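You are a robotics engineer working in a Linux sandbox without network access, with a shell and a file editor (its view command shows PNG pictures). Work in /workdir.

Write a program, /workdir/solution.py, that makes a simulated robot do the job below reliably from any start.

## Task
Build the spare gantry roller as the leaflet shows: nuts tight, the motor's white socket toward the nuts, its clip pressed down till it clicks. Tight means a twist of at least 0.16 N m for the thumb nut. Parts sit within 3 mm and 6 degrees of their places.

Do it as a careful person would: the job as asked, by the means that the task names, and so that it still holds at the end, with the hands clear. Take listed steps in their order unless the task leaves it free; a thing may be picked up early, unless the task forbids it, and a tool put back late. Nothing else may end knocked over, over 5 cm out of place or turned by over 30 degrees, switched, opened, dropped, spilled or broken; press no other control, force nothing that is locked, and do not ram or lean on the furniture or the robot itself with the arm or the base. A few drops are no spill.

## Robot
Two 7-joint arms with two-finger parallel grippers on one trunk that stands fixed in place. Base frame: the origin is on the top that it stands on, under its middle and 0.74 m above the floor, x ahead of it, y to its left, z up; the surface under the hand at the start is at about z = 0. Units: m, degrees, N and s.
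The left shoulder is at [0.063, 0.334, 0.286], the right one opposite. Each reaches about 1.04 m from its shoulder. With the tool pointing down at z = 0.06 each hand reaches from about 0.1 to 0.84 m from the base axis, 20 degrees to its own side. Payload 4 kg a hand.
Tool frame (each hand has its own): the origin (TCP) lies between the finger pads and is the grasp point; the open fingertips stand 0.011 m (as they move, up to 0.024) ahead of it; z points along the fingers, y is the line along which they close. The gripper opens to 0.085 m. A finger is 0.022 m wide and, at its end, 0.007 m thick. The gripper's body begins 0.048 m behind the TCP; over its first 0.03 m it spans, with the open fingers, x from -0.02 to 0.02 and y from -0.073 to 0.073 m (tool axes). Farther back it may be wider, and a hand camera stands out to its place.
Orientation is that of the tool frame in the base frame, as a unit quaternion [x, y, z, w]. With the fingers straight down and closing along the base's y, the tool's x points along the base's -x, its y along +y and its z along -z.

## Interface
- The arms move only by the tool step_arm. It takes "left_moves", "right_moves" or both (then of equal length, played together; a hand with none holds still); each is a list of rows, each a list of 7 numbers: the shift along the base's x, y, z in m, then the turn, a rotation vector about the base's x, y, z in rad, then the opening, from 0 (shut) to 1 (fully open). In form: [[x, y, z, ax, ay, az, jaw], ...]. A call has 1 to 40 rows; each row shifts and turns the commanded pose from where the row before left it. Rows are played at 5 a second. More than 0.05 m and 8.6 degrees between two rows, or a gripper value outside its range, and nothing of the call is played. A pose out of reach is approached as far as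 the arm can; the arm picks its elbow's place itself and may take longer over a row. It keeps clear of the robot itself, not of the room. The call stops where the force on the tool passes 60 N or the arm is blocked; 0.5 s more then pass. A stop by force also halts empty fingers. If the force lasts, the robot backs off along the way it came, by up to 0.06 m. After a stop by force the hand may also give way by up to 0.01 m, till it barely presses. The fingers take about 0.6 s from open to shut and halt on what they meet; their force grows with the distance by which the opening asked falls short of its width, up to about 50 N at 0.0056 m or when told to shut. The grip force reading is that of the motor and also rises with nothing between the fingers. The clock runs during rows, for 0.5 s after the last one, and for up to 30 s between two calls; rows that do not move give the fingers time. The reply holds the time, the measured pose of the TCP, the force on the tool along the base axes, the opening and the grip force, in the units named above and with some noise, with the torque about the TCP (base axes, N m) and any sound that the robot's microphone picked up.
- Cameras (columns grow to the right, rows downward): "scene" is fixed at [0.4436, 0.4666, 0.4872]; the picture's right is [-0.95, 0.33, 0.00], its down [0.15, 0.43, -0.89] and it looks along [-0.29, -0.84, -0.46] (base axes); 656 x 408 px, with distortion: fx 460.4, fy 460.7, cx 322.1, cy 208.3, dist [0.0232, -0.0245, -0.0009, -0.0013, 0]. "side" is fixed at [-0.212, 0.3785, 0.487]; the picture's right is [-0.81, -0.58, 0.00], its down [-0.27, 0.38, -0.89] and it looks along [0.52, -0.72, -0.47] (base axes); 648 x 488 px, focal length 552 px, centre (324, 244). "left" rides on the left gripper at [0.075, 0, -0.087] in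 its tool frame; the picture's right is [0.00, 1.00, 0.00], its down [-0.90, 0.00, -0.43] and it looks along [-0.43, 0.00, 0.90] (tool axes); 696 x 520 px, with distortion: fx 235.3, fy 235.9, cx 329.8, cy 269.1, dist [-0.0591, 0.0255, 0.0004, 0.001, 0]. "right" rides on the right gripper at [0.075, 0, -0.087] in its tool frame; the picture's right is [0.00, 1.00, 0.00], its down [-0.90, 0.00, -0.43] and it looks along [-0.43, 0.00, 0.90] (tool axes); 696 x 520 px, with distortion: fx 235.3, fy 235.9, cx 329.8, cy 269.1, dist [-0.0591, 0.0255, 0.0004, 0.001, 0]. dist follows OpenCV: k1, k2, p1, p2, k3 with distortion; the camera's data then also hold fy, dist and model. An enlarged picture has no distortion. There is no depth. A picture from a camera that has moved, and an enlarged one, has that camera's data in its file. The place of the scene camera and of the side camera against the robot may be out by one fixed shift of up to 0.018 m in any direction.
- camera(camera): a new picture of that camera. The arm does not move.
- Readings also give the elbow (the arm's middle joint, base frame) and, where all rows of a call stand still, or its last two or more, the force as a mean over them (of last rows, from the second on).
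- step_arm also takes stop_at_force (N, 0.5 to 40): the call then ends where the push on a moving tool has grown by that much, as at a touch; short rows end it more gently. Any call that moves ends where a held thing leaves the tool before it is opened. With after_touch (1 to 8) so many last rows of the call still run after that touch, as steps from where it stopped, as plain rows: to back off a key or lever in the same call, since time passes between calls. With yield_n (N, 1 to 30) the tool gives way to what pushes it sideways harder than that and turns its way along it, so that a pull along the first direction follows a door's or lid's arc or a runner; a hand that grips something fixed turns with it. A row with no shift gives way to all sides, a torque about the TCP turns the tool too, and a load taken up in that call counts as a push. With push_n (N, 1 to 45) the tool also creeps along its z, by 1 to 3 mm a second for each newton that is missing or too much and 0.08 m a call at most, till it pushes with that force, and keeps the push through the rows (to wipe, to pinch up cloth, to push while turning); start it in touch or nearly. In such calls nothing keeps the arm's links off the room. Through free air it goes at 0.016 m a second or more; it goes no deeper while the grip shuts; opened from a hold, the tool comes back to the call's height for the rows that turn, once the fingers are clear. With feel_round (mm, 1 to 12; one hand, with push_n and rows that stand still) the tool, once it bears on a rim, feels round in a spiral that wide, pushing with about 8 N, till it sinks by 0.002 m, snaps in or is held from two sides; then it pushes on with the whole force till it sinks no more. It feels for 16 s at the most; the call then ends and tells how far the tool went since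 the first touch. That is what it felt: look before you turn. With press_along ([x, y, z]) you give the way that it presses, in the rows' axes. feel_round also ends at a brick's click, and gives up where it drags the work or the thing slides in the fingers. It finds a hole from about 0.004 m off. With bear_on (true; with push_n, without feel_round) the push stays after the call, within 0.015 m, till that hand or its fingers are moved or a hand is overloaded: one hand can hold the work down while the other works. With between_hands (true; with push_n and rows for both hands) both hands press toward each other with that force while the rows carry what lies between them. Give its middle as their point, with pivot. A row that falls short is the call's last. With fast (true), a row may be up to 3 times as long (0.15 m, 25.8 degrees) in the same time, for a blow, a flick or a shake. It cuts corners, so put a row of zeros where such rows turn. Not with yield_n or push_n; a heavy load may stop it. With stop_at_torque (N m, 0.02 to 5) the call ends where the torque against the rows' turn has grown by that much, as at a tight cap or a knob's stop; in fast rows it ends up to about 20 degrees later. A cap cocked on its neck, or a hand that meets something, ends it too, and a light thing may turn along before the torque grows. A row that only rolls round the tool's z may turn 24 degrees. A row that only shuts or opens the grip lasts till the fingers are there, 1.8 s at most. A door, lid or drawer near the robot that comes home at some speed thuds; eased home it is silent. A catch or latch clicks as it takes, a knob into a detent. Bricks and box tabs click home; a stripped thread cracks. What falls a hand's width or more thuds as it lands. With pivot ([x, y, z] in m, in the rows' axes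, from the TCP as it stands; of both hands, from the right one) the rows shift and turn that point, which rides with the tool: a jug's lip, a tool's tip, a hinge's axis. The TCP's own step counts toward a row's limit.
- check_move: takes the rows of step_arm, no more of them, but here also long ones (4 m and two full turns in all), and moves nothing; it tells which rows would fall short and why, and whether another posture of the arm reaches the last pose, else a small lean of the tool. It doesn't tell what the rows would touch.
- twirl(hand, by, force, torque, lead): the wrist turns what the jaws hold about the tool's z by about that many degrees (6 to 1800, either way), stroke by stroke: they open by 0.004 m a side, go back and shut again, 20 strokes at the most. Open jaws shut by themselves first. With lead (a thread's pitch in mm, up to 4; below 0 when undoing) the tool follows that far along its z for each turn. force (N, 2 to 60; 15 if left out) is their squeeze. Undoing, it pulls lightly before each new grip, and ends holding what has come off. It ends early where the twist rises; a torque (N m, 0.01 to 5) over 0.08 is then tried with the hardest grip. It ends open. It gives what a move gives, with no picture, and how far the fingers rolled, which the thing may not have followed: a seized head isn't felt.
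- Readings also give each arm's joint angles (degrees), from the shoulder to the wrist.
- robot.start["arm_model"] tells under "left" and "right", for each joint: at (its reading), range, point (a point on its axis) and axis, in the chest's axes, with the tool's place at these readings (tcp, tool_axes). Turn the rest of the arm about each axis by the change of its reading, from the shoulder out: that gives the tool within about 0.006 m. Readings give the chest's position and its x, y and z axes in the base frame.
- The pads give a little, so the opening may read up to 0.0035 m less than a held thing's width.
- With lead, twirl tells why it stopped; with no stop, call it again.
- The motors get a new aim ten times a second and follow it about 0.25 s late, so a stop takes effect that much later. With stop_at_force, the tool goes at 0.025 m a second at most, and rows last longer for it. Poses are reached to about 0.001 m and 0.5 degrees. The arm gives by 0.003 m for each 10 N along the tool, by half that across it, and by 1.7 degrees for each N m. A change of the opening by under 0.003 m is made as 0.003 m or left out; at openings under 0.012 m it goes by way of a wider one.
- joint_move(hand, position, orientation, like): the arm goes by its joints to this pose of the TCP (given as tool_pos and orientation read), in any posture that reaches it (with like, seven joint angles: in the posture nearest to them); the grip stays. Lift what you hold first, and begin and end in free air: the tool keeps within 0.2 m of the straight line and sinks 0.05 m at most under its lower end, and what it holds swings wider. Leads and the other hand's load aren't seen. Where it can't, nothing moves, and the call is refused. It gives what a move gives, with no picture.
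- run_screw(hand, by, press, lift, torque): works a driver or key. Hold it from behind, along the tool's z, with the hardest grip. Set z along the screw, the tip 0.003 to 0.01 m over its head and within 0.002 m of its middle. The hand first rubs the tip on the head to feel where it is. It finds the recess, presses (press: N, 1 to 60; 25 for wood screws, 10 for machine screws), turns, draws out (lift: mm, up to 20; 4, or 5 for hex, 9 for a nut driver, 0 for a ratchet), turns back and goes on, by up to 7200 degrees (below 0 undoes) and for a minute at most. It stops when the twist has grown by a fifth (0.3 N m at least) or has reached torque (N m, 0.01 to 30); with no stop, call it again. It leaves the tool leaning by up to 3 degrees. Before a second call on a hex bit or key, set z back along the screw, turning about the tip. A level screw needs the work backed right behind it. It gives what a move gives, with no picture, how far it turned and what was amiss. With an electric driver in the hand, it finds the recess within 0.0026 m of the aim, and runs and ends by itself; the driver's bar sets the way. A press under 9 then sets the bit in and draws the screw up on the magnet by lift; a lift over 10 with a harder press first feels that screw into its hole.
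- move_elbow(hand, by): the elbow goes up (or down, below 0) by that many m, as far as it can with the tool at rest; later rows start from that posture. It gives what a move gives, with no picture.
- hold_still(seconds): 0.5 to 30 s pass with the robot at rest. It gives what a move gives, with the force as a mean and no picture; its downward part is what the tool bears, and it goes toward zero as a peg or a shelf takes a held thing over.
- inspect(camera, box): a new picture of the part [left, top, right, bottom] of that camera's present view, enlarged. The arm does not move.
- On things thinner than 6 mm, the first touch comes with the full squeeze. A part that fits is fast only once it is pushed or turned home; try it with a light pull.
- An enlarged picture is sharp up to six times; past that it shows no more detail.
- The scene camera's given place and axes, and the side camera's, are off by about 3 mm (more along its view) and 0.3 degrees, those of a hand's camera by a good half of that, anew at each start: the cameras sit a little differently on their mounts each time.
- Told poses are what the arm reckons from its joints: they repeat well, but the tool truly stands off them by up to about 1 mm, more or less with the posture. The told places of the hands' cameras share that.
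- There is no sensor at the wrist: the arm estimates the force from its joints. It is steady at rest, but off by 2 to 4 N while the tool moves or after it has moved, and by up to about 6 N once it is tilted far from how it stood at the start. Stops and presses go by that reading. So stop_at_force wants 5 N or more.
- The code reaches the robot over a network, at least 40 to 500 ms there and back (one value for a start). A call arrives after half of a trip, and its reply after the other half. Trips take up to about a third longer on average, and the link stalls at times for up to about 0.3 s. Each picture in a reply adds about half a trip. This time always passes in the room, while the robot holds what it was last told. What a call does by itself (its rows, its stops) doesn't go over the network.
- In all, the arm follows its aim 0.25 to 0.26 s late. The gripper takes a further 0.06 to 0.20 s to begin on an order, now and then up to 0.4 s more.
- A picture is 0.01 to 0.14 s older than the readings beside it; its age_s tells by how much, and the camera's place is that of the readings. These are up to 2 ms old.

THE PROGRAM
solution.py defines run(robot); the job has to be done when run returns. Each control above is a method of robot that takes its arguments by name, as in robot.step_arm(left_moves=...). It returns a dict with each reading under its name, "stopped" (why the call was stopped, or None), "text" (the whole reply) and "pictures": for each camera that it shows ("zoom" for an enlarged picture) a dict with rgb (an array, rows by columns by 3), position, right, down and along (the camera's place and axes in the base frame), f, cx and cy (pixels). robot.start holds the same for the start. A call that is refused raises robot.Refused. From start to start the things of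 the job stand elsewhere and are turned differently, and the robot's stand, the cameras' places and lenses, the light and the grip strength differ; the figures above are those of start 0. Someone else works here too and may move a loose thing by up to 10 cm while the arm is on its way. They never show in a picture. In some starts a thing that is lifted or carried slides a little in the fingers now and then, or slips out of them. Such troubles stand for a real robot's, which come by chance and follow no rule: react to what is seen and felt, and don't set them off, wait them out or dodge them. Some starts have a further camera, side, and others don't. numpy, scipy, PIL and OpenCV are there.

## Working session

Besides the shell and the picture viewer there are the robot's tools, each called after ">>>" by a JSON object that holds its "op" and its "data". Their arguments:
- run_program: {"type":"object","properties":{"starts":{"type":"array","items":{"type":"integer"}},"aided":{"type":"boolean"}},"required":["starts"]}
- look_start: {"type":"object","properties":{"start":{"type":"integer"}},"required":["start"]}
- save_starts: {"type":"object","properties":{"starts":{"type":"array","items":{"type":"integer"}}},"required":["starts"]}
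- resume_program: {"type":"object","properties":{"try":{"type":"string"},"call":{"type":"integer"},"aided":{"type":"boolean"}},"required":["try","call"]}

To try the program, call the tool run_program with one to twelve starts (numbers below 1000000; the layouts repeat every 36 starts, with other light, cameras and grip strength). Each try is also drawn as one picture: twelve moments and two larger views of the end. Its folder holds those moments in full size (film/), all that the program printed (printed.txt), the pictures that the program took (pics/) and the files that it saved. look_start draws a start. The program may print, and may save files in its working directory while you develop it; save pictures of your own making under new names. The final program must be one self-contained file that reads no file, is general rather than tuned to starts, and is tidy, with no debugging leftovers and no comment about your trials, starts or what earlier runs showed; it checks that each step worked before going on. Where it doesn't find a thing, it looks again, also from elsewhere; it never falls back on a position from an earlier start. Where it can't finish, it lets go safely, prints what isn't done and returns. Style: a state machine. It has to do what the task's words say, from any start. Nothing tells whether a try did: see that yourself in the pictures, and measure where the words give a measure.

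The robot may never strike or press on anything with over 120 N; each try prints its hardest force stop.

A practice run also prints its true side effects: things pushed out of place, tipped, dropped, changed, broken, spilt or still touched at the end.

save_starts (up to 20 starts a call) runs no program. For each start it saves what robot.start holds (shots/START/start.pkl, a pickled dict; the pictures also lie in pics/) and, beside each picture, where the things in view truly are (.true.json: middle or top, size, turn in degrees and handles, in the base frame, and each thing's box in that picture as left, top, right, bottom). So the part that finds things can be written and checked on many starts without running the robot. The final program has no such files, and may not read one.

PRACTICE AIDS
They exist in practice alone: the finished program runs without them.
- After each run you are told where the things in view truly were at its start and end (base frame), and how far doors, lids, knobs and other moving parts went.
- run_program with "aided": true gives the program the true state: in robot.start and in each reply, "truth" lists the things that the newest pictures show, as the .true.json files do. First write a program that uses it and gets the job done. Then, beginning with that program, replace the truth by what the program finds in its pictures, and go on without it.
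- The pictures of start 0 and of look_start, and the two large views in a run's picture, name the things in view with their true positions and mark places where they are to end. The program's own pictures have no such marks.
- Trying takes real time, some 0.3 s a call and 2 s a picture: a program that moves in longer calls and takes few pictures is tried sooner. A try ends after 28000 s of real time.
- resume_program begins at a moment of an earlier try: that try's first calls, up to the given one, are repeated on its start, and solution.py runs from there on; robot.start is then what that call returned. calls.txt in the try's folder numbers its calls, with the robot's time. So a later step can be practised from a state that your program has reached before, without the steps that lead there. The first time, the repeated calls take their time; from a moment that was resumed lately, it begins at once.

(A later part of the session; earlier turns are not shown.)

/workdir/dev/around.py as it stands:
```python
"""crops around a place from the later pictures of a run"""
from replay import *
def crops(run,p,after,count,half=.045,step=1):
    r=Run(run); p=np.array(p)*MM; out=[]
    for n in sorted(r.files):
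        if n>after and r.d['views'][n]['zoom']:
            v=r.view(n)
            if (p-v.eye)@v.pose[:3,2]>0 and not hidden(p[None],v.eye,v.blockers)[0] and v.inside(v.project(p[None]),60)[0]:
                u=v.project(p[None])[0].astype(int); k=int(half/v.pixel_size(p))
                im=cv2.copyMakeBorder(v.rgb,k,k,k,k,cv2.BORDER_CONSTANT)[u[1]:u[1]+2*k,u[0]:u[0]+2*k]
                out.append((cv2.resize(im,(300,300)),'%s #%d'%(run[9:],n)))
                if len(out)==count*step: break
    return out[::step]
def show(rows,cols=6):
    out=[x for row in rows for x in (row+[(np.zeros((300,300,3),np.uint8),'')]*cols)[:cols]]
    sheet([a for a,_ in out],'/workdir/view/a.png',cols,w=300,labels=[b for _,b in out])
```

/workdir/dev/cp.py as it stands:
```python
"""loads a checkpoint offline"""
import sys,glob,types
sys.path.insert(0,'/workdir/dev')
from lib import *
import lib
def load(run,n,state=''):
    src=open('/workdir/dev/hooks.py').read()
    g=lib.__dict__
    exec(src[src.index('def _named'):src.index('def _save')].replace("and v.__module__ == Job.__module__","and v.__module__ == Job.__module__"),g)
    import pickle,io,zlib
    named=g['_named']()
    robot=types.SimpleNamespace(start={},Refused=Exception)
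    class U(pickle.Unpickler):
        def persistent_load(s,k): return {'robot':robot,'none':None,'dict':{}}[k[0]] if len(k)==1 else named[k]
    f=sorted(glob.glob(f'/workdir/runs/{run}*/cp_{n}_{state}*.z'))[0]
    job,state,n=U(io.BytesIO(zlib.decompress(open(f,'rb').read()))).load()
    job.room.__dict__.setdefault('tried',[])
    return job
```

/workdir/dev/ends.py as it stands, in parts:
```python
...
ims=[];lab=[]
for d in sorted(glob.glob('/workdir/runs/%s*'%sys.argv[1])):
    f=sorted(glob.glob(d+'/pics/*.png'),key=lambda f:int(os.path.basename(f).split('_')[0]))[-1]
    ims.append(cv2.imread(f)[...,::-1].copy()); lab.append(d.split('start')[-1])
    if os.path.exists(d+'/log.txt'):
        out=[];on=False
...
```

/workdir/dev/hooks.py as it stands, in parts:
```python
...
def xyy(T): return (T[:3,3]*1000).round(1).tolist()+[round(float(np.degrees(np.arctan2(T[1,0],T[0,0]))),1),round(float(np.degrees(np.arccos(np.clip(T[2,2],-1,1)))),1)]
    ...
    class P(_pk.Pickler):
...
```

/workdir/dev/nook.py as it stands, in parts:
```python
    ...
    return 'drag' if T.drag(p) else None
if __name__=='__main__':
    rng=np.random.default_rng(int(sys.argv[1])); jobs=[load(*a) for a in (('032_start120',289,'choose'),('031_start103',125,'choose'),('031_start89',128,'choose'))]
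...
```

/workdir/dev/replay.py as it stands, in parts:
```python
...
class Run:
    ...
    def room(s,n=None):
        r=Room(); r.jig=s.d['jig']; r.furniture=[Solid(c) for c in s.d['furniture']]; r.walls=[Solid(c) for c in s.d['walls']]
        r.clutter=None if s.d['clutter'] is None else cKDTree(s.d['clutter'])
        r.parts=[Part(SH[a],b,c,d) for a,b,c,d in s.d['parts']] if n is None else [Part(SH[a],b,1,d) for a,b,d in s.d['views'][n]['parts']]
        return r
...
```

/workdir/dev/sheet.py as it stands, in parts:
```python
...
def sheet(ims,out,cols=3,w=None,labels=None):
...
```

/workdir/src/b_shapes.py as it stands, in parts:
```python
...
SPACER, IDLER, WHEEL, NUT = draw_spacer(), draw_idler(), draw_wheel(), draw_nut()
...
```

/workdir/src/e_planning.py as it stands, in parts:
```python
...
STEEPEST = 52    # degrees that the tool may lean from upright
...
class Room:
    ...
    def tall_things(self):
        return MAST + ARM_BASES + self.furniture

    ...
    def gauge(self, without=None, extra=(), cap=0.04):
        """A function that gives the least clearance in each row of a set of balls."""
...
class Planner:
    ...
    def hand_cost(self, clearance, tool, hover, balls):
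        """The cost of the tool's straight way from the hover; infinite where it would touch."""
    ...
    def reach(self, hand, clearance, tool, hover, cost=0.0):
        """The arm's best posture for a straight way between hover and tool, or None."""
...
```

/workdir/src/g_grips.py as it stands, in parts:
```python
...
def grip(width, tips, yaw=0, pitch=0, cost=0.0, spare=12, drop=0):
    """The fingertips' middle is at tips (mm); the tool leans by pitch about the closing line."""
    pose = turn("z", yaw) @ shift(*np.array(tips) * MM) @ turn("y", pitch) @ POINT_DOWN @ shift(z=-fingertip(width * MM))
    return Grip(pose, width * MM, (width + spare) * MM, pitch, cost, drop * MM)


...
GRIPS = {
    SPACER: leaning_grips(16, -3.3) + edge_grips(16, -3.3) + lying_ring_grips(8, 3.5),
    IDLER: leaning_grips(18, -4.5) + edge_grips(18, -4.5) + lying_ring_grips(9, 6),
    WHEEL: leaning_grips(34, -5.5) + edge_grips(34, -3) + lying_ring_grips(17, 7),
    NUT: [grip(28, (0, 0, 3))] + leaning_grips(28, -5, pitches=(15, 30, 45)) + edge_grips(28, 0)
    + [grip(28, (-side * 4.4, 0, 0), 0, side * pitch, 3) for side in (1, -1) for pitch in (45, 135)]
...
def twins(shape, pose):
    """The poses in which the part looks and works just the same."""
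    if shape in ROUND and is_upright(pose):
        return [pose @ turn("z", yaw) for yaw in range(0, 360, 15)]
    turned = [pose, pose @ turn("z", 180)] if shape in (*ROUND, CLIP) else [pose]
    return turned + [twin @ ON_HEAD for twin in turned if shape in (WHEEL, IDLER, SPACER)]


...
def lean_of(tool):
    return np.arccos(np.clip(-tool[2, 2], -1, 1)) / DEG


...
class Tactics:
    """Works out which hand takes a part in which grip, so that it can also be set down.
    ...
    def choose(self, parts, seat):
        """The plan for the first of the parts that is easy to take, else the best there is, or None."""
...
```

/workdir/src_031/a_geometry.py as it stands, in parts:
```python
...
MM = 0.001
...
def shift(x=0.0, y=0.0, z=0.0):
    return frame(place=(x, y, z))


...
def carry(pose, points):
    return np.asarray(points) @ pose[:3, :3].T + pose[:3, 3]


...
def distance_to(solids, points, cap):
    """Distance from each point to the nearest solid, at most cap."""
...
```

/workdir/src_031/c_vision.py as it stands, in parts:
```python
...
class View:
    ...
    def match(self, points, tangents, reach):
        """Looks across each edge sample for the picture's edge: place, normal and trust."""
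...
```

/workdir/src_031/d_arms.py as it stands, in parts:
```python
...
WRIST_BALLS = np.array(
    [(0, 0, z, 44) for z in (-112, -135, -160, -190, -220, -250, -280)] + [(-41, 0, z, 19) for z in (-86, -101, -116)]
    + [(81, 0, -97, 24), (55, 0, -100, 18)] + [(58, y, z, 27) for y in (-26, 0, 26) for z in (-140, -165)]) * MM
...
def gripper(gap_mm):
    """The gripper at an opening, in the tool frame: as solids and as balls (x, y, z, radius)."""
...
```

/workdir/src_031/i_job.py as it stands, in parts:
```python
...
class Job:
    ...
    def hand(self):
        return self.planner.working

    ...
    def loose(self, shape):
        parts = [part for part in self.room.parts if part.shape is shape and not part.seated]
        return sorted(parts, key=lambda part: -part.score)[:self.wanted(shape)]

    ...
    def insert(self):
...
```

```bash
cd /workdir && cat > /tmp/t.py <<'E'
import sys; sys.path.insert(0,'/workdir/dev')
from nook import *
j=load('032_start120',289,'choose'); p=j.loose(SPACER)[0]; print(xyy(p.pose)); 
t=time.time(); T=Tactics(j.planner,{h:0 for h in j.hands}); pl=T.choose([p],j.seat); print(pl and (pl.cost,pl.grip.pitch,pl.grip.width,pl.hand.name),time.time()-t)
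for g in GRIPS[SPACER][-12:]:
    for tw in twins(SPACER,p.pose):
        tool=tw@g.pose
        if lean_of(tool)>STEEPEST or tool[1,2]>0: continue
        balls = np.vstack([gripper(round(gap / MM))[1][::2] for gap in (g.opening, g.width)] + [WRIST_BALLS])
        c=carry(tool,balls[:,:3]); d=distance_to(j.room.tall_things(),c,.1)-balls[:,3]; k=d.argmin()
        s='p%d cam%+.1f tall %.1f at %s low %.1f'%(g.pitch,tool[2,0],d[k]*1e3,(balls[k]*1e3).round(),(c[:,2]-balls[:,3]*1.1).min()*1e3)
        cl=j.room.gauge(p); s+=' hc %.0f %.0f'%(j.planner.hand_cost(cl,tool,shift(z=.075)@tool,balls),j.planner.hand_cost(cl,tool,tool@shift(z=-.075),balls))
        print(s,[bool(j.planner.reach(h,cl,tool,tool@shift(z=-.075))) for h in j.hands])
E
python /tmp/t.py
```

```text
[298.4, -53.5, 21.2, 7.3, 90.0]
None 5.742408037185669
p30 cam+0.5 tall 56.0 at [   0.    0. -112.   44.] low 14.9 hc inf inf [True, True]
p-30 cam-0.5 tall 56.0 at [   0.    0. -112.   44.] low 14.9 hc inf inf [True, True]
p48 cam+0.7 tall 56.0 at [   0.    0. -112.   44.] low 14.9 hc inf inf [False, True]
p-48 cam-0.7 tall 56.0 at [   0.    0. -112.   44.] low 14.9 hc inf inf [False, True]
p30 cam+0.5 tall 56.0 at [   0.    0. -112.   44.] low 14.9 hc inf inf [True, True]
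p-30 cam-0.5 tall 56.0 at [   0.    0. -112.   44.] low 14.9 hc inf inf [True, True]
p48 cam+0.7 tall 56.0 at [   0.    0. -112.   44.] low 14.9 hc inf inf [True, True]
p-48 cam-0.7 tall 56.0 at [   0.    0. -112.   44.] low 14.9 hc inf inf [True, True]
p30 cam+0.5 tall 56.0 at [   0.    0. -112.   44.] low 14.9 hc inf inf [True, True]
p-30 cam-0.5 tall 56.0 at [   0.    0. -112.   44.] low 14.9 hc inf inf [True, True]
p48 cam+0.7 tall 56.0 at [   0.    0. -112.   44.] low 14.9 hc inf inf [False, True]
p-48 cam-0.7 tall 56.0 at [   0.    0. -112.   44.] low 14.9 hc inf inf [False, True]
```

```bash
cd /workdir && grep "^parts" runs/032_start120/log.txt | tail -14 | python3 -c "
import sys
for l in sys.stdin: print('; '.join(p for p in l[6:].strip().split('; ') if p.startswith('spacer')))"
cat > dev/ghosts.py <<'E'
"""crops of weak or odd sightings in the seek pictures"""
from around import *
import re
if __name__=='__main__':
    rows=[];seen=set()
    for run in sys.argv[1:]:
        d=glob.glob('/workdir/runs/'+run)[0]; n=0; start=0
        for l in open(d+'/log.txt'):
            if l.startswith('#'): n=int(l.split()[0][1:])
            if l.startswith('== seek'): start=n
            if l.startswith('parts') and start:
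                for p in l[6:].strip().split('; '):
                    m=re.match(r'(\w+) (-?\d+),(-?\d+),(-?\d+)/(\d+) ([\d.]+)',p); P=tuple(int(m[i]) for i in (2,3,4))
                    key=(run,m[1],P[0]//15,P[1]//15)
                    if key not in seen and (int(m[5])>30 or P[2]>14) and m[1] in ('spacer','idler','wheel','nut'):
                        seen.add(key); c=crops(run,P,start,1,.03)
                        if c: rows.append((cv2.resize(c[0][0],(200,200)),'%s %s%d %s'%(c[0][1].replace(' ',''),m[1][0],P[2],m[6][1:])))
    print(len(rows)); sheet([a for a,_ in rows[:63]],'/workdir/view/a.png',9,w=200,labels=[b for _,b in rows[:63]])
E
python dev/ghosts.py 032_start120 032_start128 032_start118 032_start111 032_start135
```

```text
spacer 446,-59,7/89 0.86; spacer 298,-53,21/90 0.49; spacer 161,129,7/90 0.84; spacer 105,232,5/0 0.62
spacer 446,-59,7/89 0.86; spacer 298,-53,21/90 0.49; spacer 15,57,7/90 0.68
spacer 298,-53,21/90 0.49; spacer 14,57,7/90 0.71
spacer 15,57,7/90 0.55
spacer 303,439,7/89 0.52; spacer 295,422,7/89 0.42; spacer 382,425,7/90 0.44; spacer 307,429,7/90 0.42
spacer 382,425,7/90 0.44; spacer 15,57,7/90 0.41
spacer 15,57,7/90 0.41; spacer 443,511,7/90 0.56
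spacer 15,57,7/90 0.41; spacer 293,422,7/89 0.47; spacer 313,419,7/89 0.44
spacer 15,57,7/90 0.41; spacer 308,479,7/89 0.47; spacer 472,119,7/89 0.41; spacer 480,-64,7/89 0.47; spacer 266,-2,21/90 0.48
spacer 15,57,7/90 0.41; spacer 308,479,7/89 0.47; spacer 472,119,7/89 0.41; spacer 480,-64,7/89 0.47; spacer 242,-187,7/90 0.65
spacer 15,57,7/90 0.41; spacer 308,479,7/89 0.47; spacer 472,119,7/89 0.41; spacer 480,-64,7/89 0.47; spacer 295,-80,21/89 0.43; spacer -59,-472,7/90 0.48
spacer 15,57,7/90 0.41; spacer 308,479,7/89 0.47; spacer 472,119,7/89 0.41; spacer 480,-64,7/89 0.47; spacer 295,-80,21/89 0.43; spacer -59,-557,7/89 0.40
spacer 15,57,7/90 0.41; spacer 472,119,7/89 0.41; spacer 480,-64,7/89 0.47; spacer 295,-80,21/89 0.43; spacer -59,-557,7/89 0.40
spacer 15,57,7/90 0.41; spacer 295,-80,21/89 0.43; spacer -59,-557,7/89 0.40; spacer 303,13,21/90 0.41
52
```

View /workdir/view/a.png

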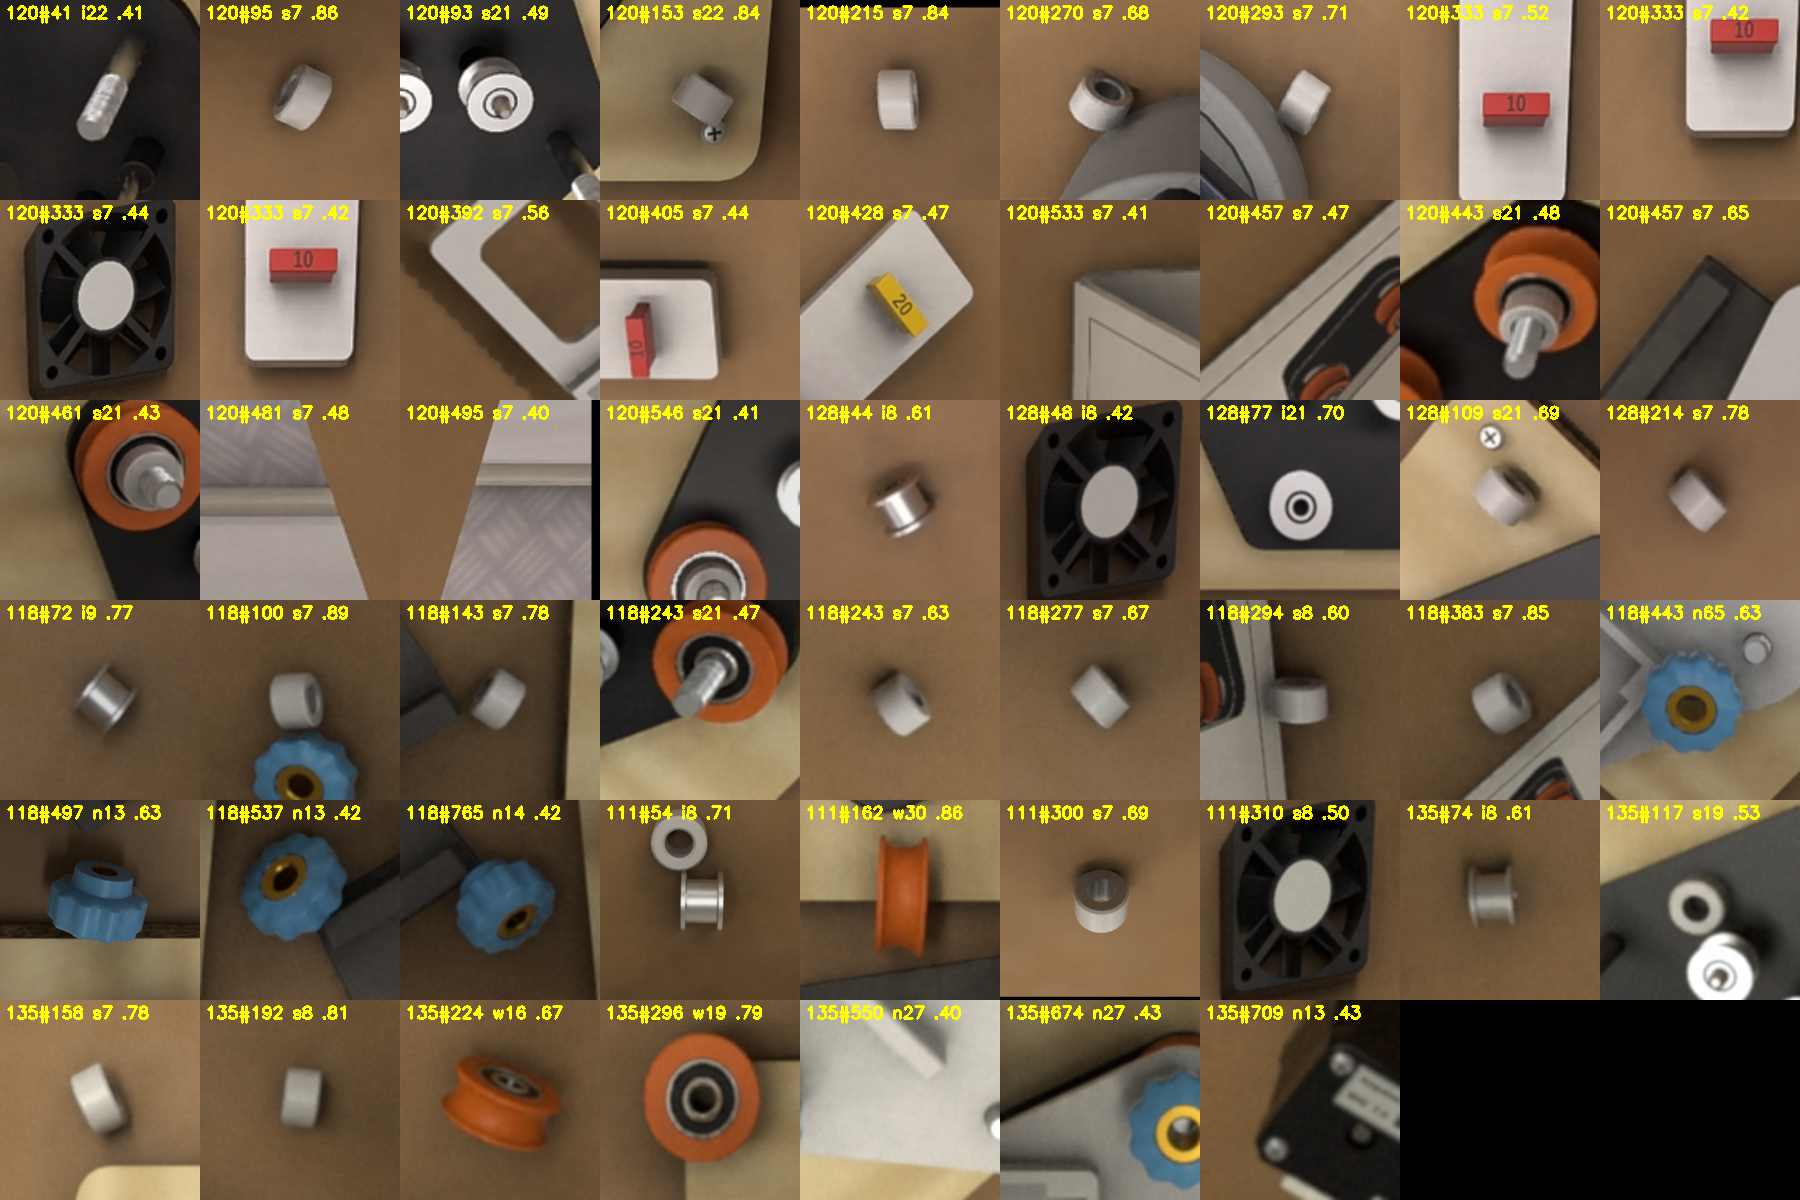

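```bash
cd /workdir; cat build.sh; ls; ls src; wc -l src/*; ./build.sh; tail -5 solution.py
```

```text
#!/bin/bash
cd /workdir
if [ "$1" = final ]; then cat src/[a-z]_*.py > solution.py; else cat src/[a-z]_*.py dev/hooks.py $1 > solution.py; fi
python -m py_compile solution.py && wc -l solution.py
__pycache__
build.sh
dev
pics
resume.sh
runs
shots
solution.py
src
src_031
src_ctx10
src_ctx6
src_ctx8
src_ctx9
start0
view
a_geometry.py
b_shapes.py
c_vision.py
d_arms.py
e_planning.py
f_bench.py
g_grips.py
h_lookout.py
i_job.py
   163 src/a_geometry.py
   294 src/b_shapes.py
   242 src/c_vision.py
   286 src/d_arms.py
   277 src/e_planning.py
   237 src/f_bench.py
   259 src/g_grips.py
   172 src/h_lookout.py
   421 src/i_job.py
  2351 total
2478 solution.py
    finally:
        j = _JOB[0]
        import resource; say('MAXRSS', resource.getrusage(resource.RUSAGE_SELF).ru_maxrss // 1024)
        _pk.dump(dict(views=_V, fits=_FITS, jig=j.room.jig, furniture=[s.corners for s in j.room.furniture], walls=[s.corners for s in j.room.walls],
                      clutter=None if j.room.clutter is None else j.room.clutter.data, parts=[(p.shape.name, p.pose, p.score, p.seated) for p in j.room.parts]), open('dump.pkl', 'wb'))
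```

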